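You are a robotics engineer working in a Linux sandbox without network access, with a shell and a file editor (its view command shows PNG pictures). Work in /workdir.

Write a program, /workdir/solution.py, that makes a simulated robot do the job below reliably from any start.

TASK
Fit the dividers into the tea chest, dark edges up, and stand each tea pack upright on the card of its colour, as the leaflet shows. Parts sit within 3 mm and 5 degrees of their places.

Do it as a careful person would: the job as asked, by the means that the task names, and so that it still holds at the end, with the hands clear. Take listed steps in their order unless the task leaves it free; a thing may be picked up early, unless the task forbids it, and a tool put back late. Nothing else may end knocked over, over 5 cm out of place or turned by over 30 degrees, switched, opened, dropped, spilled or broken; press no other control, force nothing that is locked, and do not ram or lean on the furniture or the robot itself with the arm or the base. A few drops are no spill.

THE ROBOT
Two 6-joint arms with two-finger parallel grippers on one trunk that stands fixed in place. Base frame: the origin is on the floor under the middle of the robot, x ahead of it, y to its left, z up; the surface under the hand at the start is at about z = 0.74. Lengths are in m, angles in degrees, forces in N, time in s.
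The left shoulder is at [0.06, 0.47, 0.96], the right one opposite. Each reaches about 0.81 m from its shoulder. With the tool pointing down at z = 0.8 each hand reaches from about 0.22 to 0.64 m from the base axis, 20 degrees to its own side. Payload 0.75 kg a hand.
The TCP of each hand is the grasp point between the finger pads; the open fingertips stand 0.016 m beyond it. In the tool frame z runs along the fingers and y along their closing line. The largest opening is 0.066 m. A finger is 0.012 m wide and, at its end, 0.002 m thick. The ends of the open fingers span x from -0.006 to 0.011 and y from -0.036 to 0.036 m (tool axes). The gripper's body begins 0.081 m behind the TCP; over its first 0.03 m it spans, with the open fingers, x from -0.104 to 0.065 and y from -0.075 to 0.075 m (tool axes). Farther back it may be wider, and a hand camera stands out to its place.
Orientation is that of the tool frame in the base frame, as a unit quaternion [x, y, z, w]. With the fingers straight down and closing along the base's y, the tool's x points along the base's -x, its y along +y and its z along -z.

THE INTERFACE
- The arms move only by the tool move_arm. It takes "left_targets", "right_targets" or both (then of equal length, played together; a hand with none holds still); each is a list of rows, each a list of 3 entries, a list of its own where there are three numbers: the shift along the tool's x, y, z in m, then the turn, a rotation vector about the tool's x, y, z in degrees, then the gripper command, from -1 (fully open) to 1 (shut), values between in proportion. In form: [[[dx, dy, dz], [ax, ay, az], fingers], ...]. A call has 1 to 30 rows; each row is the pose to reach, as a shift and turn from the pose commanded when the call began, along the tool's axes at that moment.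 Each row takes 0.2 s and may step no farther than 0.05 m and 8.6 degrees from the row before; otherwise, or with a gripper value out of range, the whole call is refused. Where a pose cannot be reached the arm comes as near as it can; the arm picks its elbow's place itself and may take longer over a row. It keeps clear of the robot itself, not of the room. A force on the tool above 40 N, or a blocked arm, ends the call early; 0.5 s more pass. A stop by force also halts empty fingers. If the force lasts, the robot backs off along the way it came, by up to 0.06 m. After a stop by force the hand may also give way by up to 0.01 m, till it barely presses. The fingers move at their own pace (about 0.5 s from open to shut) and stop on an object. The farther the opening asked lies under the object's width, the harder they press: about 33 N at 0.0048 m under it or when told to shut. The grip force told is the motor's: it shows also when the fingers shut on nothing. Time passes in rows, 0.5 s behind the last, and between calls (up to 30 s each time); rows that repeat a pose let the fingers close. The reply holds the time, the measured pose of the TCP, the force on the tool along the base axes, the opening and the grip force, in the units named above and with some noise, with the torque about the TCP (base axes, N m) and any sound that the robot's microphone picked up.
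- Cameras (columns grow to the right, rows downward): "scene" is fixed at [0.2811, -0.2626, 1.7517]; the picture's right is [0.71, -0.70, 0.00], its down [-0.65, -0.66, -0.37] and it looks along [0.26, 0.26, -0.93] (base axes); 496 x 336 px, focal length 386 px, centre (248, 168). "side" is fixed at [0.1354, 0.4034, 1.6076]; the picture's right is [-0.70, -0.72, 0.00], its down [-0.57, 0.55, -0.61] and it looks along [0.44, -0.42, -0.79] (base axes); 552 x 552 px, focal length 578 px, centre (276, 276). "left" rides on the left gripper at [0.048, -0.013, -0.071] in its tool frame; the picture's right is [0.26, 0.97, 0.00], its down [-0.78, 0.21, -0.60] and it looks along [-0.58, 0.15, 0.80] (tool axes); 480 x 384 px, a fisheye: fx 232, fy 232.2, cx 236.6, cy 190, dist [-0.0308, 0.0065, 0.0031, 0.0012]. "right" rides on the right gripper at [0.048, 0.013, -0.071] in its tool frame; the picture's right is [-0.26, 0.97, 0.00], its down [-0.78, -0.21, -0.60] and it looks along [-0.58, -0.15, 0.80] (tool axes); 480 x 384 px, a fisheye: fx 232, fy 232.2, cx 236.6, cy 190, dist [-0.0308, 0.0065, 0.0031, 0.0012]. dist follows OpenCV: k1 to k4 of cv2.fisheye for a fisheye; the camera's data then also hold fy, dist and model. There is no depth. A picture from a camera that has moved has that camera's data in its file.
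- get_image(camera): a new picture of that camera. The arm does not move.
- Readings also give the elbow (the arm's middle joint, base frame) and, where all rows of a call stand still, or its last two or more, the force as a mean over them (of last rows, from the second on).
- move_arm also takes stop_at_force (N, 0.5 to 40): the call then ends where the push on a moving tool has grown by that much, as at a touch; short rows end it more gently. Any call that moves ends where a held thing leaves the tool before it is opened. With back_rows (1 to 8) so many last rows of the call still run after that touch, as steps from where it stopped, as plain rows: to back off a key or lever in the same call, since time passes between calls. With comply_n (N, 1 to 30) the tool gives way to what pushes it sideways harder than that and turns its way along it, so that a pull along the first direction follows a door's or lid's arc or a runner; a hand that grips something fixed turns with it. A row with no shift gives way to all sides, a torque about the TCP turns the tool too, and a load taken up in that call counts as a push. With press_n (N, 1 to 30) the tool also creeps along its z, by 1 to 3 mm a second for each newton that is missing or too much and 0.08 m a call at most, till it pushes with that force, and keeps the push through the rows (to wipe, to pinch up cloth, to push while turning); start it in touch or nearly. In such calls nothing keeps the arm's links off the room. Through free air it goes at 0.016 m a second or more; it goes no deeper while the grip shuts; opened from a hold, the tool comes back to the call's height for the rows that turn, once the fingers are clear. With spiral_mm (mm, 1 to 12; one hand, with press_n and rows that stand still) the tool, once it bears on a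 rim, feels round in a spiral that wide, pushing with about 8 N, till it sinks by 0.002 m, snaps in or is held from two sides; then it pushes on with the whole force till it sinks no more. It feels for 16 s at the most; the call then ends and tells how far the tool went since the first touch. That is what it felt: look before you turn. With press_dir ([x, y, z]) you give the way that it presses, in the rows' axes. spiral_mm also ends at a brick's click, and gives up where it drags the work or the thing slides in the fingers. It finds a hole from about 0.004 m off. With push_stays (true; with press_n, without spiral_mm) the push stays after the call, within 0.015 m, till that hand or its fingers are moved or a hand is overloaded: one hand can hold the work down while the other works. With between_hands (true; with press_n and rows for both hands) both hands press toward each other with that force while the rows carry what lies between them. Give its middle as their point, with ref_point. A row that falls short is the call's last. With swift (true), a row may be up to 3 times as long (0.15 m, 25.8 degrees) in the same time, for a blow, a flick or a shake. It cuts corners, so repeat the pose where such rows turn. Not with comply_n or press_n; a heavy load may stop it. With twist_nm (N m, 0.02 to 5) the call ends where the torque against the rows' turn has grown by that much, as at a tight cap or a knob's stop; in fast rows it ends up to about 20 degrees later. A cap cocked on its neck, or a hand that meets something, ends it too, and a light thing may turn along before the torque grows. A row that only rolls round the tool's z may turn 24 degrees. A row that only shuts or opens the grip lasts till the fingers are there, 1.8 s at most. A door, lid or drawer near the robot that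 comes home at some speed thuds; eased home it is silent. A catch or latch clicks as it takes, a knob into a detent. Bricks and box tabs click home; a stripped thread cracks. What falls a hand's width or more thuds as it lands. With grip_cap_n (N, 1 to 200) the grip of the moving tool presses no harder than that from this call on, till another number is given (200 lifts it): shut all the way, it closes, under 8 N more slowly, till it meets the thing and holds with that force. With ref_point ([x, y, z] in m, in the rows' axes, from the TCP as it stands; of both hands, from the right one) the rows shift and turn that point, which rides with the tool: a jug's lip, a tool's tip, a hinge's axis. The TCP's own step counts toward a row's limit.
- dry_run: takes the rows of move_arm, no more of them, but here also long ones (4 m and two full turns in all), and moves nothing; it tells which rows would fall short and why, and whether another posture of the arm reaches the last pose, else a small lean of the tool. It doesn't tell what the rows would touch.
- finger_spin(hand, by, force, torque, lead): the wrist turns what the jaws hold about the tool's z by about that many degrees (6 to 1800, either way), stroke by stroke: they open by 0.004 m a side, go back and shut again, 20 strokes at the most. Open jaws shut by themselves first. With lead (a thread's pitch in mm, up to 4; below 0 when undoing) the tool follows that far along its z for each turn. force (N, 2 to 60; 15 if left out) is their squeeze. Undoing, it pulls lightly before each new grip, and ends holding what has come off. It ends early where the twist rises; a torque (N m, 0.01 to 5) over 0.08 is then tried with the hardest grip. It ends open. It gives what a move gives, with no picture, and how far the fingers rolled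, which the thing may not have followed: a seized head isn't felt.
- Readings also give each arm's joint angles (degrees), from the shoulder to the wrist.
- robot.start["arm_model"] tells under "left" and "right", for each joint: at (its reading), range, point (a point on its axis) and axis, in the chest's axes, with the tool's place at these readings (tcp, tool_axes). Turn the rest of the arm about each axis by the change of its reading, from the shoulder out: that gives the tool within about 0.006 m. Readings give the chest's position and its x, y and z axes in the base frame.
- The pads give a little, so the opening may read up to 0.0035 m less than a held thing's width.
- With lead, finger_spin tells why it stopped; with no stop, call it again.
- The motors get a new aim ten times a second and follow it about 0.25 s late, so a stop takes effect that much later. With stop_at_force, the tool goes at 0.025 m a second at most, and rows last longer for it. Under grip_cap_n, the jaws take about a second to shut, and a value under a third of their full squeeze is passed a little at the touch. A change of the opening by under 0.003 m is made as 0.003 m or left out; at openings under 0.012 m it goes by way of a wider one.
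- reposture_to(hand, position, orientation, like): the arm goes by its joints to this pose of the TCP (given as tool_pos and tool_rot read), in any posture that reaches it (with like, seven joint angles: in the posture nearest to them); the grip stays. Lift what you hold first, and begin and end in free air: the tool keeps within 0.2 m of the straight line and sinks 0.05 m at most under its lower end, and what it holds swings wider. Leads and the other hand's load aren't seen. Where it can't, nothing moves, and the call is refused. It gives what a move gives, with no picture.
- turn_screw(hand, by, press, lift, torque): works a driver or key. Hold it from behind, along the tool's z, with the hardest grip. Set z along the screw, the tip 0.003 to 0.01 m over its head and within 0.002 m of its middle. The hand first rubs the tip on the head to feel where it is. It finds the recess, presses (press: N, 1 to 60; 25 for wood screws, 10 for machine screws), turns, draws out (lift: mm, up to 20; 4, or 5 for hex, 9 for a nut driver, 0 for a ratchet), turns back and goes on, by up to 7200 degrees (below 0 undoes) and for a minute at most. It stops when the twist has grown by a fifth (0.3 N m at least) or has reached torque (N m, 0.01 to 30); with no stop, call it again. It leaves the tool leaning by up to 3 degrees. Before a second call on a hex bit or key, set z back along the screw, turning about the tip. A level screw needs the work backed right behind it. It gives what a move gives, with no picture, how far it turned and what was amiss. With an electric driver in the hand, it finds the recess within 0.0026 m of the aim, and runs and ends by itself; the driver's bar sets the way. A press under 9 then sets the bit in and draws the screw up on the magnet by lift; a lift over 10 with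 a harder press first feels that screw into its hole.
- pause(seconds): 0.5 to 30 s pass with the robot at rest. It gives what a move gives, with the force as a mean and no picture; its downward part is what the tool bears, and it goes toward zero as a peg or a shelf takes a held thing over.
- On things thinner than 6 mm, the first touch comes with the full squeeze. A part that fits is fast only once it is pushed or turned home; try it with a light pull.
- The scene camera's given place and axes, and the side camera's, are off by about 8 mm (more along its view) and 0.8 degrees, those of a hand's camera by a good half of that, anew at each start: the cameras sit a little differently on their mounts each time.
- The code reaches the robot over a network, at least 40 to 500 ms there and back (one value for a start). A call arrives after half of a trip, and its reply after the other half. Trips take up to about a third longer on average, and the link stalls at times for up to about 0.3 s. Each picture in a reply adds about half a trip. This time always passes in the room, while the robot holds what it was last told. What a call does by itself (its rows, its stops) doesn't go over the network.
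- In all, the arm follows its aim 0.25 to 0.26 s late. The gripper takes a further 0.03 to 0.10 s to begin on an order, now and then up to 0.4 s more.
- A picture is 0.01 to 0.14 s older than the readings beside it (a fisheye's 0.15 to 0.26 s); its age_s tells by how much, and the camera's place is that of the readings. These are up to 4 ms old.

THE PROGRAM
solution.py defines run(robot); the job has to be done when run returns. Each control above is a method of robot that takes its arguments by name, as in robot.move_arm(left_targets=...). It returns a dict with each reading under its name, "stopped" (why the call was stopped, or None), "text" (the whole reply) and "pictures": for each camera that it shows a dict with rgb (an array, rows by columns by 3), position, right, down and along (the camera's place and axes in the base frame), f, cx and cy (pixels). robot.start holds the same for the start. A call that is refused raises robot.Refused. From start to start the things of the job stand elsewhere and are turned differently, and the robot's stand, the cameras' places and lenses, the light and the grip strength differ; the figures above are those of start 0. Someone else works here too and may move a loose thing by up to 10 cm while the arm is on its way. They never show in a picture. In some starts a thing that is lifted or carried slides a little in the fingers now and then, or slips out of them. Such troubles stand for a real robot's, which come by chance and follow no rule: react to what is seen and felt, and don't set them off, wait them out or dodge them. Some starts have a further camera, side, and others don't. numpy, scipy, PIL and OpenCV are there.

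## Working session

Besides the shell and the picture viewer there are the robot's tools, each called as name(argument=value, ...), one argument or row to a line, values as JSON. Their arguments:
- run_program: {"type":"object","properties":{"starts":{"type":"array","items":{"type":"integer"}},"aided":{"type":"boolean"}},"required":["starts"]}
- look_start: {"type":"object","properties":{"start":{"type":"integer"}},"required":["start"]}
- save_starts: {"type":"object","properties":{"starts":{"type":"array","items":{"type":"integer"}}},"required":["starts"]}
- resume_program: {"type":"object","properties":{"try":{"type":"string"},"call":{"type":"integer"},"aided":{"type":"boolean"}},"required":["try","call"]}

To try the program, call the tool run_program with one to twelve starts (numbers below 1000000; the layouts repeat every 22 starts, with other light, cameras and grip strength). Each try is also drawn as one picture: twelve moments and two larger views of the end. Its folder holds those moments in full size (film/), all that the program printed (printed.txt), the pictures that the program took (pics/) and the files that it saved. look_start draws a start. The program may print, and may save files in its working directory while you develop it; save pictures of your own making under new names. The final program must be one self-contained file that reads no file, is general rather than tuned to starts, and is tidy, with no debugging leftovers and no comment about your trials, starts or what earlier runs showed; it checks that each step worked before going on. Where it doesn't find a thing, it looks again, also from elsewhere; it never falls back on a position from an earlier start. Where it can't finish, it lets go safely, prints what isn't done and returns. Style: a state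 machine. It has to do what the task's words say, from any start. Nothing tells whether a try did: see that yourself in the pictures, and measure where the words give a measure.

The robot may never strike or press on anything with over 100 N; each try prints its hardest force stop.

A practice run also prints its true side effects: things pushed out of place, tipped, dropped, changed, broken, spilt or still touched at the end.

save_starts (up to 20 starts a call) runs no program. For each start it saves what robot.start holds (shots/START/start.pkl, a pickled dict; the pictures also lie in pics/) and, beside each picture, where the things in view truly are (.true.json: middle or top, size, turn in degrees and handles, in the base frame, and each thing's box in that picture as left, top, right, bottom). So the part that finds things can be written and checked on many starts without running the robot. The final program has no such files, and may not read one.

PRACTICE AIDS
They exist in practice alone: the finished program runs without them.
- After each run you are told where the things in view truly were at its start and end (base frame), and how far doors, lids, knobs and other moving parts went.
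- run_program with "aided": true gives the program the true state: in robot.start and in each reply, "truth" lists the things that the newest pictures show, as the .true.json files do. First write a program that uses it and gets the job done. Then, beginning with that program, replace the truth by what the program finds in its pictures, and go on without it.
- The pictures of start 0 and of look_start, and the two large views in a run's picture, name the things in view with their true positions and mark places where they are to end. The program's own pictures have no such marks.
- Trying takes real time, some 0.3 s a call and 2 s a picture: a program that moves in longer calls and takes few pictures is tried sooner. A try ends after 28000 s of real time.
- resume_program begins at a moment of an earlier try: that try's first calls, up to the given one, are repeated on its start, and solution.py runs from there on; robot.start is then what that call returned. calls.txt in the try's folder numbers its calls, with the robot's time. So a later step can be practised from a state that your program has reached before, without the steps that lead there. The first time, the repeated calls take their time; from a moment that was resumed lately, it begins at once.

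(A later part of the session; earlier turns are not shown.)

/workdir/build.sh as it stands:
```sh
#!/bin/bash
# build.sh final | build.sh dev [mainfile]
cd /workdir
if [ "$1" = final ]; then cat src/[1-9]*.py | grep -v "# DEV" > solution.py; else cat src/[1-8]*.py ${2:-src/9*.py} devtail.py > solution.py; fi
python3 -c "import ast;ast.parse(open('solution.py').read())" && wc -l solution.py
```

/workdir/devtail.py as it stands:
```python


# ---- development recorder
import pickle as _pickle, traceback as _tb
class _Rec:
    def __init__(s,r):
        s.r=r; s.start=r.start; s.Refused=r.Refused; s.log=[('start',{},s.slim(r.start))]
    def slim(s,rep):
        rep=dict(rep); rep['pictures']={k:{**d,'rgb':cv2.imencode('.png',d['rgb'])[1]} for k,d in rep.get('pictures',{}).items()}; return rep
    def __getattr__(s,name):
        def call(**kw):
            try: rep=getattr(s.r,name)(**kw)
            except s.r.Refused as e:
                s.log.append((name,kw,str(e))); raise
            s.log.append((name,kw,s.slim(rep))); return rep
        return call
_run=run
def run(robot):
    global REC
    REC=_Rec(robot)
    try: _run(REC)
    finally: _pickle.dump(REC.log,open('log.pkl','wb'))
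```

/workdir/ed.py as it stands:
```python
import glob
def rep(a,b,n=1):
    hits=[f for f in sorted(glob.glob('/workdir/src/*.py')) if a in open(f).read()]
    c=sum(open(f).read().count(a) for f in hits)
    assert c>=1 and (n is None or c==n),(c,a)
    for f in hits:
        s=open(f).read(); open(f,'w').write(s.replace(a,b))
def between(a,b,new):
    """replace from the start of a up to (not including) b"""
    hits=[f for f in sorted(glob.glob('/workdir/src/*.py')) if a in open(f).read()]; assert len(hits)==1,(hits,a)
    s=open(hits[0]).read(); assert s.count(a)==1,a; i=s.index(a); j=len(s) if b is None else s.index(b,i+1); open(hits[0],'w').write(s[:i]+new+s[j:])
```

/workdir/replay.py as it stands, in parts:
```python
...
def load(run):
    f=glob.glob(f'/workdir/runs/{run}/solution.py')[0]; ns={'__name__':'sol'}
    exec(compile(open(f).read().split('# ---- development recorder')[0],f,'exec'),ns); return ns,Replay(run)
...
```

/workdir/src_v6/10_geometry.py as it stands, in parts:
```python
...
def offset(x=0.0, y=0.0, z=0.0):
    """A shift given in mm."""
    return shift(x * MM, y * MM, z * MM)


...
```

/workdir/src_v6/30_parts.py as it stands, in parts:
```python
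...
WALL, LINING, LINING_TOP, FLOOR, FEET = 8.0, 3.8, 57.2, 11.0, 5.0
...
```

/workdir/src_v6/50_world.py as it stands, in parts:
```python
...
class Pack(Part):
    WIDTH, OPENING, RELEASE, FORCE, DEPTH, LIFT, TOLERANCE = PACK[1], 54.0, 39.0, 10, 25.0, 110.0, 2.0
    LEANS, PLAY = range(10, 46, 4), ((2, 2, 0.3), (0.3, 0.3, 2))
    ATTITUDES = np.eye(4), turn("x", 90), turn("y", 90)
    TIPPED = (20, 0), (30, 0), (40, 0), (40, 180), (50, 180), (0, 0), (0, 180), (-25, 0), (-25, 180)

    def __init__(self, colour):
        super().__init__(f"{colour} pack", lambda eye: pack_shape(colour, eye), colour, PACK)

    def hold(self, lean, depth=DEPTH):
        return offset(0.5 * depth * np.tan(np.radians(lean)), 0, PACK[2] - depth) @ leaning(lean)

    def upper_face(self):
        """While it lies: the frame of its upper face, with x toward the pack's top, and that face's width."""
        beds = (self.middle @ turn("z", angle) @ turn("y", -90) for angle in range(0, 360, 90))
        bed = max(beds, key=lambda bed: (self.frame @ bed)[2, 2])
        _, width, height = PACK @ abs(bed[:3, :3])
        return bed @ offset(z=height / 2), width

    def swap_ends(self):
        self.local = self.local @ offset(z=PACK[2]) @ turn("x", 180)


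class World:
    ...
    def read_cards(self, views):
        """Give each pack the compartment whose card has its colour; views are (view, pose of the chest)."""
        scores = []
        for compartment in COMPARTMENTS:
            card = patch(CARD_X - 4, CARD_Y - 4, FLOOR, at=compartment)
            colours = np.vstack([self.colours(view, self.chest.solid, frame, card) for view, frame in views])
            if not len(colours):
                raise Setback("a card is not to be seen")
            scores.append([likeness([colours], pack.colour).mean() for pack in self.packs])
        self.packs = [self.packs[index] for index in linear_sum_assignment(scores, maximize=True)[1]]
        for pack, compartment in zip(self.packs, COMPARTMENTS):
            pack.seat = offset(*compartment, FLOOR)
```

```bash
cd /workdir && cat > ends3.py <<'EOF'
"""drift of the packs while the chest is pushed back"""
import sys,pickle,glob,numpy as np
np.set_printoptions(suppress=True,precision=1,linewidth=200,sign=' ',floatmode='fixed')
C=np.array([(x,k*48) for x in(39,-39) for k in(1.5,.5,-.5,-1.5)])
cols='black blue green yellow red orange purple white'.split(); A=[]
for pre in sys.argv[1:]:
  for run in sorted(glob.glob(f'runs/{pre}_*')):
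    L=pickle.load(open(f'{run}/log.pkl','rb')); E=[]
    for i,(n,k,r) in enumerate(L):
        if isinstance(r,dict) and r.get('truth'):
            T={t['name']:t for t in r['truth']}
            if 'tea chest' in T and all(c+' tea pack' in T for c in cols):
                ch=T['tea chest']; a=np.radians(ch['yaw']+90); R=np.array([[np.cos(a),np.sin(a)],[-np.sin(a),np.cos(a)]])
                P=np.array([T[c+' tea pack']['centre'][:2] for c in cols]); e=1000*(P-ch['centre'][:2])@R.T-C
                if abs(e).max()<8: E.append((ch['centre'][0],ch['yaw'],e))
    b=[e for e in E if e[0]<0.38]; a=[e for e in E if e[0]>0.42]
    if not a or not b: continue
    d=a[-1][2]-b[-1][2]; J=np.c_[-C[:,1],C[:,0]]; th=(d*J).sum()/(J*J).sum(); res=d-th*J
    A.append(res); print(run[5:],f'turn {a[-1][1]-b[-1][1]:4.0f} rot {np.degrees(th):5.2f}','x',res[:,0],'y',res[:,1])
A=np.array(A); print('mean',A.mean(0).T,'sd',A.std(0).T,sep='\n')
EOF
python3 ends3.py 042 037 036 035
```

```text
042_start100 turn   -2 rot -0.17 x [-0.8  0.0  0.9 -0.3  0.3  0.1 -0.1 -0.3] y [ 0.4  0.5  0.5 -0.5  0.5  0.5  0.5 -0.4]
042_start101 turn    4 rot -0.22 x [-1.2 -0.3 -0.5 -0.6 -0.5 -0.6 -0.8 -0.0] y [-0.2 -0.5 -0.8  0.1 -0.2 -0.3  0.6  0.2]
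042_start102 turn  -13 rot  0.31 x [-0.1  0.2  0.0 -0.4 -0.1  0.4 -0.2 -0.7] y [-0.3 -0.2  0.0  0.4 -0.6 -1.0 -0.0 -0.8]
042_start103 turn    0 rot  0.12 x [-0.8  0.0 -0.0 -0.1  0.1  0.0 -0.0 -0.1] y [ 1.0 -0.1 -0.1 -0.1  0.1  0.1  0.1  1.1]
042_start104 turn  -16 rot  0.02 x [-0.9 -0.8 -1.1 -0.9  0.0  0.2  0.3 -0.6] y [-0.2  0.3 -0.4  0.0 -0.6 -0.4 -0.6 -0.1]
042_start105 turn    1 rot -0.14 x [-0.9 -0.6 -0.4 -0.1  0.0 -0.7 -0.4 -0.1] y [-0.5 -0.5 -0.6 -0.6 -0.3 -0.4  0.6 -0.4]
042_start106 turn  -17 rot -0.40 x [-1.0 -0.9 -1.2 -1.7 -0.2 -0.7 -1.6 -1.2] y [ 0.4  0.6  1.5  0.9  0.3 -0.4  0.1 -0.6]
042_start107 turn   -4 rot  0.16 x [ 0.2  0.4 -0.4 -0.2  0.2  0.4  0.6  0.8] y [ 0.6  1.5  0.7  0.6  1.3  0.4  1.3  0.3]
042_start91 turn   -5 rot  0.74 x [-0.2  0.4  0.9  0.5  0.6  0.3 -0.3 -0.7] y [ 1.0  0.8 -0.3  0.6  0.2  0.1  0.9 -0.1]
042_start97 turn    6 rot -0.14 x [-0.2  0.1 -0.8  0.2 -0.3 -0.0  0.3 -0.7] y [ 0.2  0.5  0.8  0.1  0.0  0.3  0.6  0.1]
042_start98 turn    2 rot  0.02 x [-1.3 -0.1 -0.6 -1.3 -0.7 -0.3 -0.0 -0.7] y [ 0.0 -0.3  0.6  0.5 -0.3  0.5  0.3  0.1]
042_start99 turn   10 rot -0.29 x [-0.3 -0.3 -0.3 -1.2 -0.3 -0.3 -0.1  0.1] y [ 0.6  0.0  0.0  0.0 -0.4 -0.9  0.0  0.8]
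037_start70 turn    1 rot  0.23 x [ 0.6  0.6  0.5 -0.5 -0.5  0.5  0.4  0.5] y [ 0.2  0.2  0.1  0.1 -0.0 -0.1 -0.2  0.8]
037_start80 turn  -12 rot -0.43 x [-1.0 -0.6 -0.5 -1.8 -1.2 -0.9 -0.3 -1.2] y [ 0.7  0.7  1.0 -0.1  0.6  0.2  0.2  0.1]
037_start82 turn  -18 rot -0.33 x [-0.2  1.0  0.5  0.6  1.0  1.2  0.4  0.5] y [ 0.3  0.5  0.2  0.7  0.6  0.5  0.5 -0.3]
037_start88 turn    1 rot -0.55 x [-0.5 -0.8 -0.2 -0.6 -0.5 -0.8 -0.2 -0.6] y [-1.3 -1.3 -0.3 -0.3 -0.7 -0.7 -0.7 -0.7]
037_start89 turn    3 rot  0.12 x [ 0.2 -0.5 -0.1 -0.6 -0.4  0.0 -0.5 -0.0] y [ 0.3  0.1 -0.3  0.5 -0.3 -0.8  0.1  0.6]
037_start90 turn  -23 rot  0.18 x [-1.0  0.1 -0.6 -0.8 -0.4  0.3 -0.9 -0.6] y [ 0.0  0.4  0.6 -0.8 -0.4 -0.1 -0.5  0.1]
037_start92 turn   -1 rot  0.78 x [ 0.7 -0.1  1.1  0.2  0.7 -0.1  1.0  0.3] y [-0.9 -0.8 -0.9 -0.9 -1.2 -1.2 -1.2 -0.1]
037_start93 turn   -7 rot -0.01 x [-0.4 -0.6 -0.6 -0.9 -0.7 -1.0 -0.1 -0.2] y [ 0.0 -0.2 -0.4  0.4 -0.4  0.3  0.2  0.0]
037_start94 turn   -9 rot -0.29 x [-1.3 -0.6 -0.9 -1.9 -1.1 -0.2 -0.7 -0.9] y [ 0.9  0.5  0.0 -0.6 -0.7 -0.0  0.5 -0.2]
037_start95 turn    3 rot  0.49 x [-0.5 -0.3  0.9 -1.1  0.2 -0.7  0.4  0.4] y [-0.9 -0.2  0.5  0.4 -0.2  0.5  0.3 -0.0]
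037_start96 turn    4 rot -0.64 x [-0.7 -0.5 -0.2 -0.0 -0.1  0.0 -0.8 -0.5] y [ 0.3 -1.1 -0.5 -0.7 -0.2 -0.6 -0.8 -0.1]
036_start76 turn    4 rot -0.51 x [-1.3 -0.3 -1.1 -1.0 -1.0 -0.8 -0.7 -0.5] y [ 0.3 -0.2  0.7  0.2  0.0  0.7  0.3  0.9]
036_start77 turn   10 rot  0.11 x [-0.4 -0.7 -0.4 -0.8 -1.2 -1.0 -1.3 -1.0] y [-0.4  0.1 -0.5 -0.6 -0.8 -0.0 -0.4 -0.3]
036_start78 turn   -3 rot  0.60 x [-1.0 -0.0 -1.0 -0.9 -1.0  0.1 -1.0 -1.0] y [ 0.6  0.6  0.6  0.7  0.3  0.4  0.3  0.3]
036_start79 turn    1 rot -0.00 x [-0.8  0.4 -0.4 -0.2 -0.8 -0.6 -0.4 -0.3] y [-0.6 -0.7 -0.7  0.3 -0.2 -0.3 -0.3  0.6]
036_start81 turn   -4 rot  0.13 x [-0.8 -0.6 -0.4 -1.2 -0.9 -0.7 -0.3 -0.1] y [-0.5  0.5  0.6 -0.3  0.3  0.3  0.3  0.4]
036_start83 turn   -3 rot  0.31 x [-1.4 -1.2 -1.0 -1.7 -1.3 -1.0 -0.8 -0.6] y [-0.2 -0.1 -0.1 -1.1  0.1  0.1  0.2 -0.8]
036_start84 turn  -20 rot  0.45 x [-1.1 -0.2 -0.2 -1.9 -0.9 -0.7 -0.9 -1.0] y [ 0.5  0.1  1.0  0.3 -1.0 -0.2  0.8  0.4]
036_start85 turn   -8 rot  1.14 x [ 1.4  1.2 -0.3  3.7  1.4  0.1  0.8 -0.4] y [ 0.7 -0.3  0.7 -0.3  0.3  0.4  0.2  0.4]
036_start86 turn   -6 rot -0.33 x [-0.8  0.3  0.6 -1.0 -0.1 -0.7 -0.4 -0.1] y [-0.6 -0.7 -0.7  0.1 -0.3 -1.1 -0.5 -0.3]
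035_start109 turn    1 rot -0.17 x [ 0.0  0.4  0.7 -1.0 -0.0  0.2  0.6 -0.1] y [-0.5  0.5  0.4  0.5 -0.3 -0.4 -0.5  0.5]
035_start43 turn    2 rot -0.19 x [-0.7 -0.1 -0.6 -0.2  0.2 -0.3  0.1 -0.4] y [ 0.0  0.9  0.8 -0.4  0.4  0.4  0.2  0.1]
035_start62 turn  -18 rot -0.50 x [-1.1 -1.1 -1.0 -1.3 -1.5 -1.2 -1.7 -2.1] y [ 1.5 -0.3  0.9  0.6 -0.5  0.4  0.9 -0.1]
035_start68 turn  -22 rot -0.44 x [ 0.3 -0.2  0.3  0.2  1.0  1.4 -0.4  0.3] y [-0.5  0.4 -0.0 -0.0 -0.7 -0.8 -0.3 -0.6]
035_start69 turn   -4 rot  0.72 x [-1.1 -0.3 -0.5 -0.8 -1.1 -0.4 -0.7 -1.0] y [ 0.2 -0.8  0.2  0.1 -0.2 -0.1 -0.3  0.7]
035_start71 turn   -8 rot  0.00 x [-1.6 -1.0 -1.4 -1.6 -1.3 -1.5 -0.9 -1.2] y [ 0.8  0.4  0.0 -0.3  0.8 -0.5  1.2 -0.3]
035_start72 turn   -7 rot -0.37 x [ 0.0 -0.8  0.2 -0.6 -0.4 -0.2 -0.1 -0.1] y [ 0.5 -0.0  0.8  0.6  0.4  0.2  0.8  0.4]
035_start73 turn    3 rot  0.37 x [-0.5 -0.3 -0.1 -1.0 -1.0 -0.8 -0.5 -0.4] y [ 1.1  0.8  0.5  0.5  0.8  0.5  1.2  0.9]
035_start74 turn    5 rot -0.50 x [ 0.0 -0.6 -0.3 -0.3  0.3 -0.4 -0.1  0.2] y [ 0.7  1.2  0.8  0.3  0.7  0.3  1.0  0.4]
035_start75 turn    6 rot  0.21 x [-0.7 -0.8 -1.1 -1.2 -0.7 -1.0 -0.1 -0.3] y [ 0.1  0.3 -0.2  0.1  0.5 -0.3  0.1  0.2]
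035_start87 turn    1 rot  0.35 x [-0.2  0.7 -0.5  0.3 -0.4 -0.5 -0.7 -0.8] y [ 0.2  0.1  0.1 -0.1  0.1  0.0 -0.1 -0.2]
mean
[[-0.5 -0.2 -0.3 -0.6 -0.3 -0.3 -0.3 -0.4]
 [ 0.2  0.1  0.2  0.0 -0.0 -0.1  0.2  0.1]]
sd
[[ 0.6  0.5  0.6  0.9  0.7  0.6  0.6  0.5]
 [ 0.6  0.6  0.6  0.5  0.5  0.5  0.6  0.5]]
```

```bash
cd /workdir && for d in runs/03[0-7]_*; do if [ -s $d/printed.txt ]; then echo "== $d: $(grep -v '^lettering\|^grip\|^stand \|^$' $d/printed.txt | cut -c1-90 | uniq -c | head -5 | tr '\n' '|' | tr -s ' ')"; fi; done | grep -v ": $"
```

```text
== runs/031_start1:  1 62.9 {'grip_cap_n': 200} 0.0641 6.6 | 66 {} 0.0641 6.5 | | 1 62.0 {'grip_cap_n': 200} 0.0638 8.5 | 66 {} 0.0661 0.1 | | 1 0 {'grip_cap_n': 14} 0.0633 13.3 | 66 {} 0.0661 0.0 | | 1 0 {'grip_cap_n': 18} 0.063 16.1 | 66 {} 0.0661 0.0 | | 1 0 {'grip_cap_n': 22} 0.063 18.7 | 66 {} 0.0661 0.0 | |
== runs/032_start0:  1 fit_part: toppled y| 1 fit_part: toppled x| 1 both recovered [('black tea pack', 0), ('blue tea pack', 0)]|
== runs/032_start1:  1 fit_part: toppled y| 1 fit_part: toppled x| 4 pick_fallen_pack: the blue pack cannot be taken where it lies| 1 GAVE UP|
== runs/032_start3:  1 fit_part: toppled y| 1 fit_part: toppled x| 4 pick_fallen_pack: the blue pack cannot be taken where it lies| 1 GAVE UP|
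== runs/032_start4:  1 fit_part: toppled y| 1 fit_part: toppled x| 1 both recovered [('black tea pack', 0), ('blue tea pack', 0)]|
== runs/032_start5:  1 fit_part: toppled y| 1 fit_part: toppled x| 1 both recovered [('black tea pack', 0), ('blue tea pack', 0)]|
== runs/032_start6:  1 fit_part: toppled y| 1 pick_fallen_pack: the right arm stopped: stopped in row 30 (right hand): the force on the | 1 fit_part: toppled x| 1 both recovered [('black tea pack', 0), ('blue tea pack', 0)]|
== runs/033_start57:  1 adjust_part: the white pack is not where it was|
== runs/033_start62:  1 fit_part: the long divider does not go home|
== runs/033_start65:  1 fit_part: the right arm does not reach [0.36 0.08 0.92]| 1 seek_part: the black pack was not found| 4 pick_fallen_pack: the right arm does not reach [0.48 0.09 0.92]| 1 Not done: the black pack is not in its place.| 1 Not done: the blue pack is not in its place.|
== runs/034_start65:  1 fit_part: the right arm stopped: stopped in row 7 (right hand): the held thing left the to|
== runs/035_start43:  1 pick_part: the right arm stopped: stopped in row 12 (right hand): the held thing left the | 1 back_off: the right arm stopped: stopped in row 1 (right hand): the held thing left the to|
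== runs/035_start70:  1 pick_part: the left arm stopped: stopped in row 6 (left hand): the held thing left the too| 4 seek_part: the long divider was not found| 1 Not done: the long divider is not in its place.| 1 Not done: the middle divider is not in its place.| 1 Not done: the right divider is not in its place.|
== runs/035_start73:  1 pick_part: the left arm stopped: stopped in row 6 (left hand): the held thing left the too|
== runs/036_start70:  1 check_part: the long divider is not where it was| 2 seek_part: the long divider was not found| 1 pick_fallen_divider: the long divider is not where it was| 1 seek_part: the long divider was not found| 2 pick_fallen_divider: the long divider is not where it was|
== runs/036_start80:  1 check_part: the long divider is not where it was| 1 pick_fallen_divider: the long divider is not where it was| 4 seek_part: the long divider was not found| 1 Not done: the long divider is not in its place.| 1 Not done: the middle divider is not in its place.|
== runs/036_start82:  1 pick_part: the right arm stopped: stopped in row 10 (right hand): the held thing left the | 4 pick_fallen_pack: the white pack cannot be taken where it lies| 1 Not done: the white pack is not in its place.|
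== runs/037_start88:  1 pick_part: the left arm stopped: stopped in row 7 (left hand): the held thing left the too|
== runs/037_start91:  1 survey: the white pack was not found| 4 calibrate: the chest is not to be seen| 1 Not done: the long divider is not in its place.| 1 Not done: the middle divider is not in its place.| 1 Not done: the right divider is not in its place.|
```

```bash
cd /workdir && cat > /tmp/p.py <<'EOF'
from ed import *
rep("            pack.seat = offset(*compartment, FLOOR)\n","            pack.seat = offset(*compartment, FLOOR) @ offset(pack.CREEP)\n")
rep('''(-25, 0), (-25, 180)

''','''(-25, 0), (-25, 180)
    CREEP = 0.4  # how far it lags behind when the chest is pushed home

''')
EOF
PYTHONPATH=. python3 /tmp/p.py && ./build.sh dev && python3 -c "import solution"
```

```text
1864 solution.py
```

run_program(
  starts=[108,110,111,112,113,114,115,116,117,118,119,120],
  aided=true,
)

```text
start 108: the program ran to its end; ended at 698 s after 446 calls; force stops 0; side effects: none; picture: runs/043_start108/film.png
truly, at the start (base frame, m): long divider middle [0.654, 0.265, 0.773], turned -94.0 degrees; short divider middle [0.474, 0.279, 0.773], turned -94.0 degrees; short divider middle [0.534, 0.274, 0.773], turned -94.0 degrees; short divider middle [0.594, 0.27, 0.773], turned -94.0 degrees; black tea pack middle [0.515, -0.41, 0.785], turned -95.0 degrees; blue tea pack middle [0.432, -0.236, 0.785], turned -99.0 degrees; green tea pack middle [0.626, -0.34, 0.785], turned -99.0 degrees; yellow tea pack middle [0.414, -0.399, 0.785], turned -96.0 degrees; red tea pack middle [0.533, -0.247, 0.785], turned -98.0 degrees; orange tea pack middle [0.635, -0.259, 0.785], turned -97.0 degrees; purple tea pack middle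 [0.423, -0.317, 0.785], turned -94.0 degrees; white tea pack middle [0.524, -0.329, 0.785], turned -93.0 degrees; tea chest middle [0.513, -0.031, 0.77], turned -96.0 degrees; tea tray middle [0.524, -0.329, 0.746], turned -96.0 degrees; divider holder middle [0.564, 0.272, 0.753], turned -94.0 degrees; divider tray middle [0.584, 0.271, 0.746], turned -94.0 degrees
truly, at the end (base frame, m): long divider middle [0.514, -0.027, 0.774], turned -92.0 degrees; short divider middle [0.515, 0.021, 0.774], turned -2.0 degrees; short divider middle [0.512, -0.075, 0.774], turned -2.0 degrees; short divider middle [0.514, -0.027, 0.774], turned -2.0 degrees; black tea pack middle [0.555, 0.043, 0.792], turned -92.0 degrees; blue tea pack middle [0.554, -0.005, 0.792], turned -93.0 degrees; green tea pack middle [0.551, -0.052, 0.792], turned -92.0 degrees; yellow tea pack middle [0.549, -0.1, 0.792], turned -91.0 degrees; red tea pack middle [0.477, 0.046, 0.792], turned -92.0 degrees; orange tea pack middle [0.476, -0.002, 0.792], turned -92.0 degrees; purple tea pack middle [0.473, -0.05, 0.792], turned -92.0 degrees; white tea pack middle [0.472, -0.097, 0.792], turned -92.0 degrees; raisin box middle [0.249, -0.801, 0.75], turned -8.0 degrees; cocoa drink box middle [0.125, -0.787, 0.757], turned -4.0 degrees; cheese pack middle [0.364, -0.814, 0.75], turned -5.0 degrees; breakfast tray middle [0.545, 0.741, 0.749], turned -96.0 degrees

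start 110: the program ran to its end; ended at 636 s after 440 calls; force stops 0; side effects: none; picture: runs/043_start110/film.png
truly, at the start (base frame, m): long divider middle [0.591, 0.281, 0.773], turned -82.0 degrees; short divider middle [0.413, 0.256, 0.773], turned -82.0 degrees; short divider middle [0.472, 0.265, 0.773], turned -82.0 degrees; short divider middle [0.531, 0.273, 0.773], turned -82.0 degrees; black tea pack middle [0.608, -0.383, 0.785], turned -82.0 degrees; blue tea pack middle [0.486, -0.233, 0.785], turned -86.0 degrees; green tea pack middle [0.699, -0.289, 0.785], turned -86.0 degrees; yellow tea pack middle [0.507, -0.396, 0.785], turned -83.0 degrees; red tea pack middle [0.587, -0.22, 0.785], turned -85.0 degrees; orange tea pack middle [0.688, -0.207, 0.785], turned -84.0 degrees; purple tea pack middle [0.497, -0.315, 0.785], turned -81.0 degrees; white tea pack middle [0.618, -0.302, 0.785], turned -94.0 degrees; cocoa drink box middle [0.319, -0.841, 0.757], turned 9.0 degrees; raisin box middle [0.443, -0.825, 0.75], turned 5.0 degrees; divider holder middle [0.502, 0.269, 0.753], turned -82.0 degrees; tea chest middle [0.516, -0.015, 0.77], turned -83.0 degrees
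truly, at the end (base frame, m): long divider middle [0.512, -0.015, 0.774], turned -89.0 degrees; short divider middle [0.512, 0.033, 0.774], turned 1.0 degrees; short divider middle [0.513, -0.064, 0.774], turned 1.0 degrees; short divider middle [0.513, -0.016, 0.774], turned 1.0 degrees; black tea pack middle [0.551, 0.057, 0.792], turned -89.0 degrees; blue tea pack middle [0.551, 0.01, 0.792], turned -89.0 degrees; green tea pack middle [0.552, -0.038, 0.792], turned -89.0 degrees; yellow tea pack middle [0.552, -0.087, 0.792], turned -89.0 degrees; red tea pack middle [0.472, 0.056, 0.792], turned -88.0 degrees; orange tea pack middle [0.474, 0.008, 0.792], turned -89.0 degrees; purple tea pack middle [0.473, -0.04, 0.792], turned -89.0 degrees; white tea pack middle [0.475, -0.088, 0.792], turned -88.0 degrees; breakfast tray middle [0.364, 0.742, 0.749], turned -83.0 degrees; cocoa drink box middle [0.319, -0.841, 0.757], turned 9.0 degrees; raisin box middle [0.443, -0.825, 0.75], turned 5.0 degrees

start 111: the program ran to its end; ended at 702 s after 428 calls; force stops 0; side effects: none; picture: runs/043_start111/film.png
truly, at the start (base frame, m): long divider middle [0.628, 0.297, 0.773], turned -92.0 degrees; short divider middle [0.448, 0.303, 0.773], turned -92.0 degrees; short divider middle [0.508, 0.301, 0.773], turned -92.0 degrees; short divider middle [0.568, 0.299, 0.773], turned -92.0 degrees; black tea pack middle [0.536, -0.372, 0.785], turned -91.0 degrees; blue tea pack middle [0.439, -0.205, 0.785], turned -95.0 degrees; green tea pack middle [0.64, -0.294, 0.785], turned -95.0 degrees; yellow tea pack middle [0.434, -0.369, 0.785], turned -92.0 degrees; red tea pack middle [0.541, -0.208, 0.785], turned -94.0 degrees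; orange tea pack middle [0.643, -0.212, 0.785], turned -93.0 degrees; purple tea pack middle [0.437, -0.287, 0.785], turned -90.0 degrees; white tea pack middle [0.539, -0.29, 0.785], turned -89.0 degrees; tea chest middle [0.503, 0.006, 0.77], turned -92.0 degrees
truly, at the end (base frame, m): long divider middle [0.503, 0.003, 0.774], turned -82.0 degrees; short divider middle [0.497, 0.05, 0.774], turned 8.0 degrees; short divider middle [0.51, -0.045, 0.774], turned 8.0 degrees; short divider middle [0.503, 0.003, 0.774], turned 8.0 degrees; black tea pack middle [0.532, 0.079, 0.792], turned -82.0 degrees; blue tea pack middle [0.539, 0.032, 0.792], turned -82.0 degrees; green tea pack middle [0.545, -0.016, 0.792], turned -82.0 degrees; yellow tea pack middle [0.552, -0.065, 0.792], turned -82.0 degrees; red tea pack middle [0.454, 0.068, 0.792], turned -82.0 degrees; orange tea pack middle [0.462, 0.021, 0.792], turned -82.0 degrees; purple tea pack middle [0.467, -0.025, 0.792], turned -82.0 degrees; white tea pack middle [0.475, -0.074, 0.792], turned -82.0 degrees; cocoa drink box middle [0.177, -0.779, 0.757], turned 0.0 degrees; raisin box middle [0.302, -0.783, 0.75], turned -4.0 degrees; cheese pack middle [0.417, -0.787, 0.75], turned -1.0 degrees; breakfast tray middle [0.473, 0.777, 0.749], turned -92.0 degrees

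start 112: the program ran to its end; ended at 747 s after 430 calls; force stops 0; side effects: none; picture: runs/043_start112/film.png
truly, at the start (base frame, m): long divider middle [0.647, 0.193, 0.773], turned -101.0 degrees; short divider middle [0.47, 0.227, 0.773], turned -101.0 degrees; short divider middle [0.529, 0.216, 0.773], turned -101.0 degrees; short divider middle [0.588, 0.204, 0.773], turned -101.0 degrees; black tea pack middle [0.478, -0.457, 0.785], turned -98.0 degrees; blue tea pack middle [0.404, -0.278, 0.785], turned -102.0 degrees; green tea pack middle [0.592, -0.392, 0.785], turned -102.0 degrees; yellow tea pack middle [0.377, -0.44, 0.785], turned -99.0 degrees; red tea pack middle [0.504, -0.295, 0.785], turned -101.0 degrees; orange tea pack middle [0.605, -0.311, 0.785], turned -100.0 degrees; purple tea pack middle [0.39, -0.359, 0.785], turned -97.0 degrees; white tea pack middle [0.503, -0.365, 0.785], turned 45.0 degrees; tea chest middle [0.494, -0.077, 0.77], turned -99.0 degrees; divider holder middle [0.558, 0.21, 0.753], turned -101.0 degrees; divider tray middle [0.578, 0.206, 0.746], turned -101.0 degrees; tea tray middle [0.491, -0.376, 0.746], turned -99.0 degrees
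truly, at the end (base frame, m): long divider middle [0.496, -0.056, 0.774], turned -111.0 degrees; short divider middle [0.513, -0.011, 0.774], turned -21.0 degrees; short divider middle [0.479, -0.101, 0.774], turned -21.0 degrees; short divider middle [0.496, -0.056, 0.774], turned -21.0 degrees; black tea pack middle [0.558, -0.003, 0.792], turned -111.0 degrees; blue tea pack middle [0.541, -0.047, 0.792], turned -111.0 degrees; green tea pack middle [0.523, -0.092, 0.792], turned -111.0 degrees; yellow tea pack middle [0.506, -0.135, 0.792], turned -112.0 degrees; red tea pack middle [0.485, 0.024, 0.792], turned -110.0 degrees; orange tea pack middle [0.468, -0.02, 0.792], turned -111.0 degrees; purple tea pack middle [0.451, -0.064, 0.792], turned -111.0 degrees; white tea pack middle [0.435, -0.11, 0.792], turned 69.0 degrees; raisin box middle [0.193, -0.834, 0.75], turned -11.0 degrees; cocoa drink box middle [0.07, -0.813, 0.757], turned -7.0 degrees; cheese pack middle [0.306, -0.852, 0.75], turned -8.0 degrees; tea tray middle [0.491, -0.376, 0.746], turned -99.0 degrees

start 113: the program ran to its end; ended at 608 s after 399 calls; force stops 0; side effects: none; picture: runs/043_start113/film.png
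truly, at the start (base frame, m): long divider middle [0.55, 0.304, 0.773], turned -76.0 degrees; short divider middle [0.375, 0.26, 0.773], turned -76.0 degrees; short divider middle [0.433, 0.275, 0.773], turned -76.0 degrees; short divider middle [0.492, 0.289, 0.773], turned -76.0 degrees; black tea pack middle [0.645, -0.385, 0.785], turned -76.0 degrees; blue tea pack middle [0.51, -0.248, 0.785], turned -80.0 degrees; green tea pack middle [0.727, -0.282, 0.785], turned -80.0 degrees; yellow tea pack middle [0.546, -0.408, 0.785], turned -77.0 degrees; red tea pack middle [0.609, -0.225, 0.785], turned -79.0 degrees; orange tea pack middle [0.708, -0.202, 0.785], turned -78.0 degrees; purple tea pack middle [0.528, -0.328, 0.785], turned -75.0 degrees; white tea pack middle [0.627, -0.305, 0.785], turned -74.0 degrees; cocoa drink box middle [0.402, -0.869, 0.757], turned 15.0 degrees; divider holder middle [0.463, 0.282, 0.753], turned -76.0 degrees; divider tray middle [0.482, 0.287, 0.746], turned -76.0 degrees; raisin box middle [0.524, -0.841, 0.75], turned 11.0 degrees
truly, at the end (base frame, m): long divider middle [0.514, -0.027, 0.774], turned -92.0 degrees; short divider middle [0.516, 0.021, 0.774], turned -2.0 degrees; short divider middle [0.513, -0.075, 0.774], turned -2.0 degrees; short divider middle [0.514, -0.027, 0.774], turned -2.0 degrees; black tea pack middle [0.555, 0.043, 0.792], turned -92.0 degrees; blue tea pack middle [0.554, -0.003, 0.792], turned -92.0 degrees; green tea pack middle [0.552, -0.053, 0.792], turned -92.0 degrees; yellow tea pack middle [0.551, -0.101, 0.792], turned -92.0 degrees; red tea pack middle [0.478, 0.045, 0.792], turned -92.0 degrees; orange tea pack middle [0.476, -0.002, 0.792], turned -92.0 degrees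; purple tea pack middle [0.474, -0.049, 0.792], turned -92.0 degrees; white tea pack middle [0.473, -0.098, 0.792], turned -91.0 degrees; breakfast tray middle [0.293, 0.711, 0.749], turned -77.0 degrees

start 114: the program ran to its end; ended at 740 s after 405 calls; force stops 0; side effects: none; picture: runs/043_start114/film.png
truly, at the start (base frame, m): long divider middle [0.58, 0.294, 0.773], turned -78.0 degrees; short divider middle [0.403, 0.258, 0.773], turned -78.0 degrees; short divider middle [0.462, 0.27, 0.773], turned -78.0 degrees; short divider middle [0.521, 0.282, 0.773], turned -78.0 degrees; black tea pack middle [0.628, -0.375, 0.785], turned -80.0 degrees; blue tea pack middle [0.5, -0.23, 0.785], turned -84.0 degrees; green tea pack middle [0.715, -0.277, 0.785], turned -84.0 degrees; yellow tea pack middle [0.527, -0.391, 0.785], turned -81.0 degrees; red tea pack middle [0.601, -0.213, 0.785], turned -83.0 degrees; orange tea pack middle [0.702, -0.196, 0.785], turned -82.0 degrees; purple tea pack middle [0.514, -0.31, 0.785], turned -79.0 degrees; white tea pack middle [0.615, -0.294, 0.785], turned -78.0 degrees; cocoa drink box middle [0.357, -0.844, 0.757], turned 11.0 degrees; raisin box middle [0.48, -0.823, 0.75], turned 7.0 degrees; divider holder middle [0.492, 0.276, 0.753], turned -78.0 degrees; tea chest middle [0.522, -0.01, 0.77], turned -81.0 degrees
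truly, at the end (base frame, m): long divider middle [0.518, -0.016, 0.774], turned -88.0 degrees; short divider middle [0.516, 0.033, 0.774], turned 2.0 degrees; short divider middle [0.52, -0.063, 0.774], turned 2.0 degrees; short divider middle [0.519, -0.016, 0.774], turned 2.0 degrees; black tea pack middle [0.554, 0.056, 0.792], turned -88.0 degrees; blue tea pack middle [0.556, 0.01, 0.792], turned -88.0 degrees; green tea pack middle [0.559, -0.039, 0.792], turned -88.0 degrees; yellow tea pack middle [0.559, -0.086, 0.792], turned -88.0 degrees; red tea pack middle [0.476, 0.053, 0.792], turned -88.0 degrees; orange tea pack middle [0.479, 0.007, 0.792], turned -87.0 degrees; purple tea pack middle [0.481, -0.041, 0.792], turned -87.0 degrees; white tea pack middle [0.483, -0.089, 0.792], turned -87.0 degrees; breakfast tray middle [0.341, 0.74, 0.749], turned -81.0 degrees; cocoa drink box middle [0.357, -0.844, 0.757], turned 11.0 degrees; raisin box middle [0.48, -0.823, 0.75], turned 7.0 degrees

start 115: the program ran to its end; ended at 742 s after 460 calls; force stops 0; side effects: none; picture: runs/043_start115/film.png
truly, at the start (base frame, m): long divider middle [0.648, 0.236, 0.773], turned -96.0 degrees; short divider middle [0.469, 0.255, 0.773], turned -96.0 degrees; short divider middle [0.529, 0.248, 0.773], turned -96.0 degrees; short divider middle [0.588, 0.242, 0.773], turned -96.0 degrees; black tea pack middle [0.507, -0.425, 0.785], turned -95.0 degrees; blue tea pack middle [0.423, -0.251, 0.785], turned -99.0 degrees; green tea pack middle [0.617, -0.354, 0.785], turned -99.0 degrees; yellow tea pack middle [0.406, -0.414, 0.785], turned -96.0 degrees; red tea pack middle [0.525, -0.262, 0.785], turned -98.0 degrees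; orange tea pack middle [0.626, -0.273, 0.785], turned -97.0 degrees; purple tea pack middle [0.414, -0.333, 0.785], turned -94.0 degrees; white tea pack middle [0.516, -0.343, 0.785], turned -93.0 degrees; tea chest middle [0.502, -0.045, 0.77], turned -96.0 degrees; divider holder middle [0.559, 0.245, 0.753], turned -96.0 degrees; divider tray middle [0.578, 0.243, 0.746], turned -96.0 degrees
truly, at the end (base frame, m): long divider middle [0.502, -0.041, 0.774], turned -96.0 degrees; short divider middle [0.507, 0.006, 0.774], turned -6.0 degrees; short divider middle [0.497, -0.088, 0.774], turned -6.0 degrees; short divider middle [0.502, -0.041, 0.774], turned -6.0 degrees; black tea pack middle [0.549, 0.027, 0.792], turned -96.0 degrees; blue tea pack middle [0.543, -0.022, 0.792], turned -96.0 degrees; green tea pack middle [0.537, -0.069, 0.792], turned -96.0 degrees; yellow tea pack middle [0.533, -0.116, 0.792], turned -96.0 degrees; red tea pack middle [0.471, 0.035, 0.792], turned -96.0 degrees; orange tea pack middle [0.466, -0.014, 0.792], turned -96.0 degrees; purple tea pack middle [0.46, -0.061, 0.792], turned -96.0 degrees; white tea pack middle [0.455, -0.108, 0.792], turned -96.0 degrees; raisin box middle [0.244, -0.817, 0.75], turned -8.0 degrees; cocoa drink box middle [0.12, -0.804, 0.757], turned -4.0 degrees; cheese pack middle [0.358, -0.829, 0.75], turned -5.0 degrees; breakfast tray middle [0.529, 0.726, 0.749], turned -96.0 degrees

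start 116: the program ran to its end; ended at 733 s after 419 calls; force stops 0; side effects: none; picture: runs/043_start116/film.png
truly, at the start (base frame, m): long divider middle [0.647, 0.24, 0.773], turned -95.0 degrees; short divider middle [0.467, 0.256, 0.773], turned -95.0 degrees; short divider middle [0.527, 0.25, 0.773], turned -95.0 degrees; short divider middle [0.587, 0.245, 0.773], turned -95.0 degrees; black tea pack middle [0.517, -0.423, 0.785], turned -94.0 degrees; blue tea pack middle [0.43, -0.251, 0.785], turned -98.0 degrees; green tea pack middle [0.626, -0.351, 0.785], turned -98.0 degrees; yellow tea pack middle [0.416, -0.414, 0.785], turned -95.0 degrees; red tea pack middle [0.532, -0.26, 0.785], turned -97.0 degrees; orange tea pack middle [0.633, -0.269, 0.785], turned -96.0 degrees; purple tea pack middle [0.423, -0.333, 0.785], turned -93.0 degrees; white tea pack middle [0.525, -0.342, 0.785], turned -92.0 degrees; tea chest middle [0.506, -0.044, 0.77], turned -95.0 degrees; divider holder middle [0.557, 0.248, 0.753], turned -95.0 degrees; divider tray middle [0.577, 0.246, 0.746], turned -95.0 degrees; tea tray middle [0.525, -0.342, 0.746], turned -95.0 degrees
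truly, at the end (base frame, m): long divider middle [0.502, -0.034, 0.774], turned -97.0 degrees; short divider middle [0.507, 0.013, 0.774], turned -6.0 degrees; short divider middle [0.496, -0.082, 0.774], turned -6.0 degrees; short divider middle [0.502, -0.034, 0.774], turned -6.0 degrees; black tea pack middle [0.549, 0.032, 0.792], turned -96.0 degrees; blue tea pack middle [0.544, -0.016, 0.792], turned -97.0 degrees; green tea pack middle [0.538, -0.062, 0.792], turned -97.0 degrees; yellow tea pack middle [0.531, -0.11, 0.792], turned 84.0 degrees; red tea pack middle [0.471, 0.042, 0.792], turned -97.0 degrees; orange tea pack middle [0.465, -0.006, 0.792], turned -96.0 degrees; purple tea pack middle [0.46, -0.053, 0.792], turned -96.0 degrees; white tea pack middle [0.455, -0.102, 0.792], turned -97.0 degrees; cocoa drink box middle [0.136, -0.809, 0.757], turned -3.0 degrees; raisin box middle [0.261, -0.82, 0.75], turned -7.0 degrees; cheese pack middle [0.375, -0.83, 0.75], turned -4.0 degrees; breakfast tray middle [0.52, 0.728, 0.749], turned -95.0 degrees

start 117: the program ran to its end; ended at 713 s after 444 calls; force stops 0; side effects: none; picture: runs/043_start117/film.png
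truly, at the start (base frame, m): long divider middle [0.696, 0.295, 0.773], turned -100.0 degrees; short divider middle [0.518, 0.327, 0.773], turned -100.0 degrees; short divider middle [0.578, 0.317, 0.773], turned -100.0 degrees; short divider middle [0.637, 0.306, 0.773], turned -100.0 degrees; black tea pack middle [0.507, -0.354, 0.785], turned -99.0 degrees; blue tea pack middle [0.436, -0.174, 0.785], turned -103.0 degrees; green tea pack middle [0.622, -0.291, 0.785], turned -103.0 degrees; yellow tea pack middle [0.407, -0.335, 0.785], turned -100.0 degrees; red tea pack middle [0.537, -0.192, 0.785], turned -102.0 degrees; orange tea pack middle [0.637, -0.21, 0.785], turned -101.0 degrees; purple tea pack middle [0.422, -0.255, 0.785], turned -98.0 degrees; white tea pack middle [0.496, -0.276, 0.785], turned 18.0 degrees; tea chest middle [0.53, 0.025, 0.77], turned -100.0 degrees; tea tray middle [0.522, -0.273, 0.746], turned -100.0 degrees; divider holder middle [0.607, 0.311, 0.753], turned -100.0 degrees; divider tray middle [0.627, 0.308, 0.746], turned -100.0 degrees
truly, at the end (base frame, m): long divider middle [0.524, 0.025, 0.774], turned -83.0 degrees; short divider middle [0.519, 0.072, 0.774], turned 7.0 degrees; short divider middle [0.53, -0.023, 0.774], turned 7.0 degrees; short divider middle [0.523, 0.025, 0.774], turned 7.0 degrees; black tea pack middle [0.554, 0.101, 0.792], turned 97.0 degrees; blue tea pack middle [0.56, 0.054, 0.792], turned -84.0 degrees; green tea pack middle [0.566, 0.006, 0.792], turned -83.0 degrees; yellow tea pack middle [0.571, -0.043, 0.792], turned -83.0 degrees; red tea pack middle [0.477, 0.092, 0.792], turned -83.0 degrees; orange tea pack middle [0.484, 0.044, 0.792], turned -83.0 degrees; purple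 tea pack middle [0.488, -0.004, 0.792], turned -83.0 degrees; white tea pack middle [0.494, -0.051, 0.792], turned 96.0 degrees; raisin box middle [0.217, -0.726, 0.75], turned -12.0 degrees; cocoa drink box middle [0.094, -0.704, 0.757], turned -8.0 degrees; cheese pack middle [0.33, -0.746, 0.75], turned -9.0 degrees

start 118: the program ran to its end; ended at 677 s after 399 calls; force stops 0; side effects: none; picture: runs/043_start118/film.png
truly, at the start (base frame, m): long divider middle [0.613, 0.272, 0.773], turned -93.0 degrees; short divider middle [0.433, 0.28, 0.773], turned -93.0 degrees; short divider middle [0.493, 0.278, 0.773], turned -93.0 degrees; short divider middle [0.553, 0.275, 0.773], turned -93.0 degrees; black tea pack middle [0.525, -0.371, 0.785], turned -91.0 degrees; blue tea pack middle [0.428, -0.204, 0.785], turned -95.0 degrees; green tea pack middle [0.63, -0.293, 0.785], turned -95.0 degrees; yellow tea pack middle [0.423, -0.368, 0.785], turned -92.0 degrees; red tea pack middle [0.53, -0.207, 0.785], turned -94.0 degrees; orange tea pack middle [0.632, -0.211, 0.785], turned -93.0 degrees; purple tea pack middle [0.426, -0.286, 0.785], turned -90.0 degrees; white tea pack middle [0.528, -0.289, 0.785], turned -89.0 degrees; divider holder middle [0.523, 0.276, 0.753], turned -93.0 degrees; divider tray middle [0.543, 0.275, 0.746], turned -93.0 degrees; tea chest middle [0.493, 0.007, 0.77], turned -92.0 degrees; tea tray middle [0.528, -0.289, 0.746], turned -92.0 degrees
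truly, at the end (base frame, m): long divider middle [0.493, 0.006, 0.774], turned -81.0 degrees; short divider middle [0.486, 0.053, 0.774], turned 9.0 degrees; short divider middle [0.501, -0.042, 0.774], turned 8.0 degrees; short divider middle [0.493, 0.006, 0.774], turned 9.0 degrees; black tea pack middle [0.521, 0.082, 0.792], turned -82.0 degrees; blue tea pack middle [0.529, 0.036, 0.792], turned -82.0 degrees; green tea pack middle [0.536, -0.012, 0.792], turned -82.0 degrees; yellow tea pack middle [0.542, -0.059, 0.792], turned -82.0 degrees; red tea pack middle [0.444, 0.071, 0.792], turned -82.0 degrees; orange tea pack middle [0.452, 0.024, 0.792], turned -81.0 degrees; purple tea pack middle [0.46, -0.023, 0.792], turned -82.0 degrees; white tea pack middle [0.465, -0.071, 0.792], turned -83.0 degrees; cocoa drink box middle [0.165, -0.777, 0.757], turned 0.0 degrees; raisin box middle [0.29, -0.781, 0.75], turned -4.0 degrees; cheese pack middle [0.405, -0.785, 0.75], turned -1.0 degrees; breakfast tray middle [0.465, 0.779, 0.749], turned -92.0 degrees

start 119: the program ran to its end; ended at 601 s after 402 calls; force stops 0; side effects: none; picture: runs/043_start119/film.png
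truly, at the start (base frame, m): long divider middle [0.635, 0.322, 0.773], turned -94.0 degrees; short divider middle [0.455, 0.333, 0.773], turned -94.0 degrees; short divider middle [0.515, 0.329, 0.773], turned -94.0 degrees; short divider middle [0.575, 0.326, 0.773], turned -94.0 degrees; black tea pack middle [0.536, -0.364, 0.785], turned -92.0 degrees; blue tea pack middle [0.442, -0.195, 0.785], turned -96.0 degrees; green tea pack middle [0.642, -0.287, 0.785], turned -96.0 degrees; yellow tea pack middle [0.434, -0.359, 0.785], turned -93.0 degrees; red tea pack middle [0.544, -0.2, 0.785], turned -95.0 degrees; orange tea pack middle [0.646, -0.205, 0.785], turned -94.0 degrees; purple tea pack middle [0.438, -0.277, 0.785], turned -91.0 degrees; white tea pack middle [0.559, -0.303, 0.785], turned 85.0 degrees; tea chest middle [0.509, 0.015, 0.77], turned -93.0 degrees; tea tray middle [0.54, -0.282, 0.746], turned -93.0 degrees; divider holder middle [0.545, 0.328, 0.753], turned -94.0 degrees
truly, at the end (base frame, m): long divider middle [0.502, 0.011, 0.774], turned -78.0 degrees; short divider middle [0.492, 0.058, 0.774], turned 12.0 degrees; short divider middle [0.512, -0.036, 0.774], turned 12.0 degrees; short divider middle [0.503, 0.011, 0.774], turned 12.0 degrees; black tea pack middle [0.526, 0.09, 0.792], turned -78.0 degrees; blue tea pack middle [0.535, 0.043, 0.792], turned -77.0 degrees; green tea pack middle [0.546, -0.003, 0.792], turned -78.0 degrees; yellow tea pack middle [0.555, -0.051, 0.792], turned -78.0 degrees; red tea pack middle [0.449, 0.073, 0.792], turned -77.0 degrees; orange tea pack middle [0.46, 0.026, 0.792], turned -78.0 degrees; purple tea pack middle [0.469, -0.019, 0.792], turned -78.0 degrees; white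 tea pack middle [0.478, -0.066, 0.792], turned 101.0 degrees; cocoa drink box middle [0.171, -0.765, 0.757], turned -1.0 degrees; raisin box middle [0.296, -0.771, 0.75], turned -5.0 degrees; cheese pack middle [0.411, -0.777, 0.75], turned -2.0 degrees; breakfast tray middle [0.491, 0.786, 0.749], turned -93.0 degrees

start 120: the program ran to its end; ended at 813 s after 463 calls; force stops 0; side effects: none; picture: runs/043_start120/film.png
truly, at the start (base frame, m): long divider middle [0.63, 0.312, 0.773], turned -87.0 degrees; short divider middle [0.45, 0.303, 0.773], turned -87.0 degrees; short divider middle [0.51, 0.306, 0.773], turned -87.0 degrees; short divider middle [0.57, 0.309, 0.773], turned -87.0 degrees; black tea pack middle [0.593, -0.363, 0.785], turned -86.0 degrees; blue tea pack middle [0.483, -0.204, 0.785], turned -90.0 degrees; green tea pack middle [0.691, -0.276, 0.785], turned -90.0 degrees; yellow tea pack middle [0.491, -0.368, 0.785], turned -87.0 degrees; red tea pack middle [0.585, -0.199, 0.785], turned -89.0 degrees; orange tea pack middle [0.687, -0.194, 0.785], turned -88.0 degrees; purple tea pack middle [0.487, -0.286, 0.785], turned -85.0 degrees; white tea pack middle [0.6, -0.274, 0.785], turned -102.0 degrees; cocoa drink box middle [0.269, -0.797, 0.757], turned 5.0 degrees; raisin box middle [0.394, -0.791, 0.75], turned 1.0 degrees; divider holder middle [0.54, 0.308, 0.753], turned -87.0 degrees; tea chest middle [0.53, 0.012, 0.77], turned -87.0 degrees
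truly, at the end (base frame, m): long divider middle [0.528, 0.009, 0.774], turned -82.0 degrees; short divider middle [0.521, 0.057, 0.774], turned 8.0 degrees; short divider middle [0.534, -0.039, 0.774], turned 8.0 degrees; short divider middle [0.528, 0.009, 0.774], turned 8.0 degrees; black tea pack middle [0.555, 0.084, 0.792], turned -82.0 degrees; blue tea pack middle [0.563, 0.038, 0.792], turned -82.0 degrees; green tea pack middle [0.569, -0.01, 0.792], turned -81.0 degrees; yellow tea pack middle [0.576, -0.056, 0.792], turned -82.0 degrees; red tea pack middle [0.479, 0.074, 0.792], turned -82.0 degrees; orange tea pack middle [0.485, 0.027, 0.792], turned -81.0 degrees; purple tea pack middle [0.491, -0.021, 0.792], turned -81.0 degrees; white tea pack middle [0.498, -0.069, 0.792], turned -82.0 degrees; cocoa drink box middle [0.269, -0.797, 0.757], turned 5.0 degrees; raisin box middle [0.394, -0.791, 0.75], turned 1.0 degrees; breakfast tray middle [0.437, 0.778, 0.749], turned -87.0 degrees; cheese pack middle [0.509, -0.785, 0.75], turned 4.0 degrees
```

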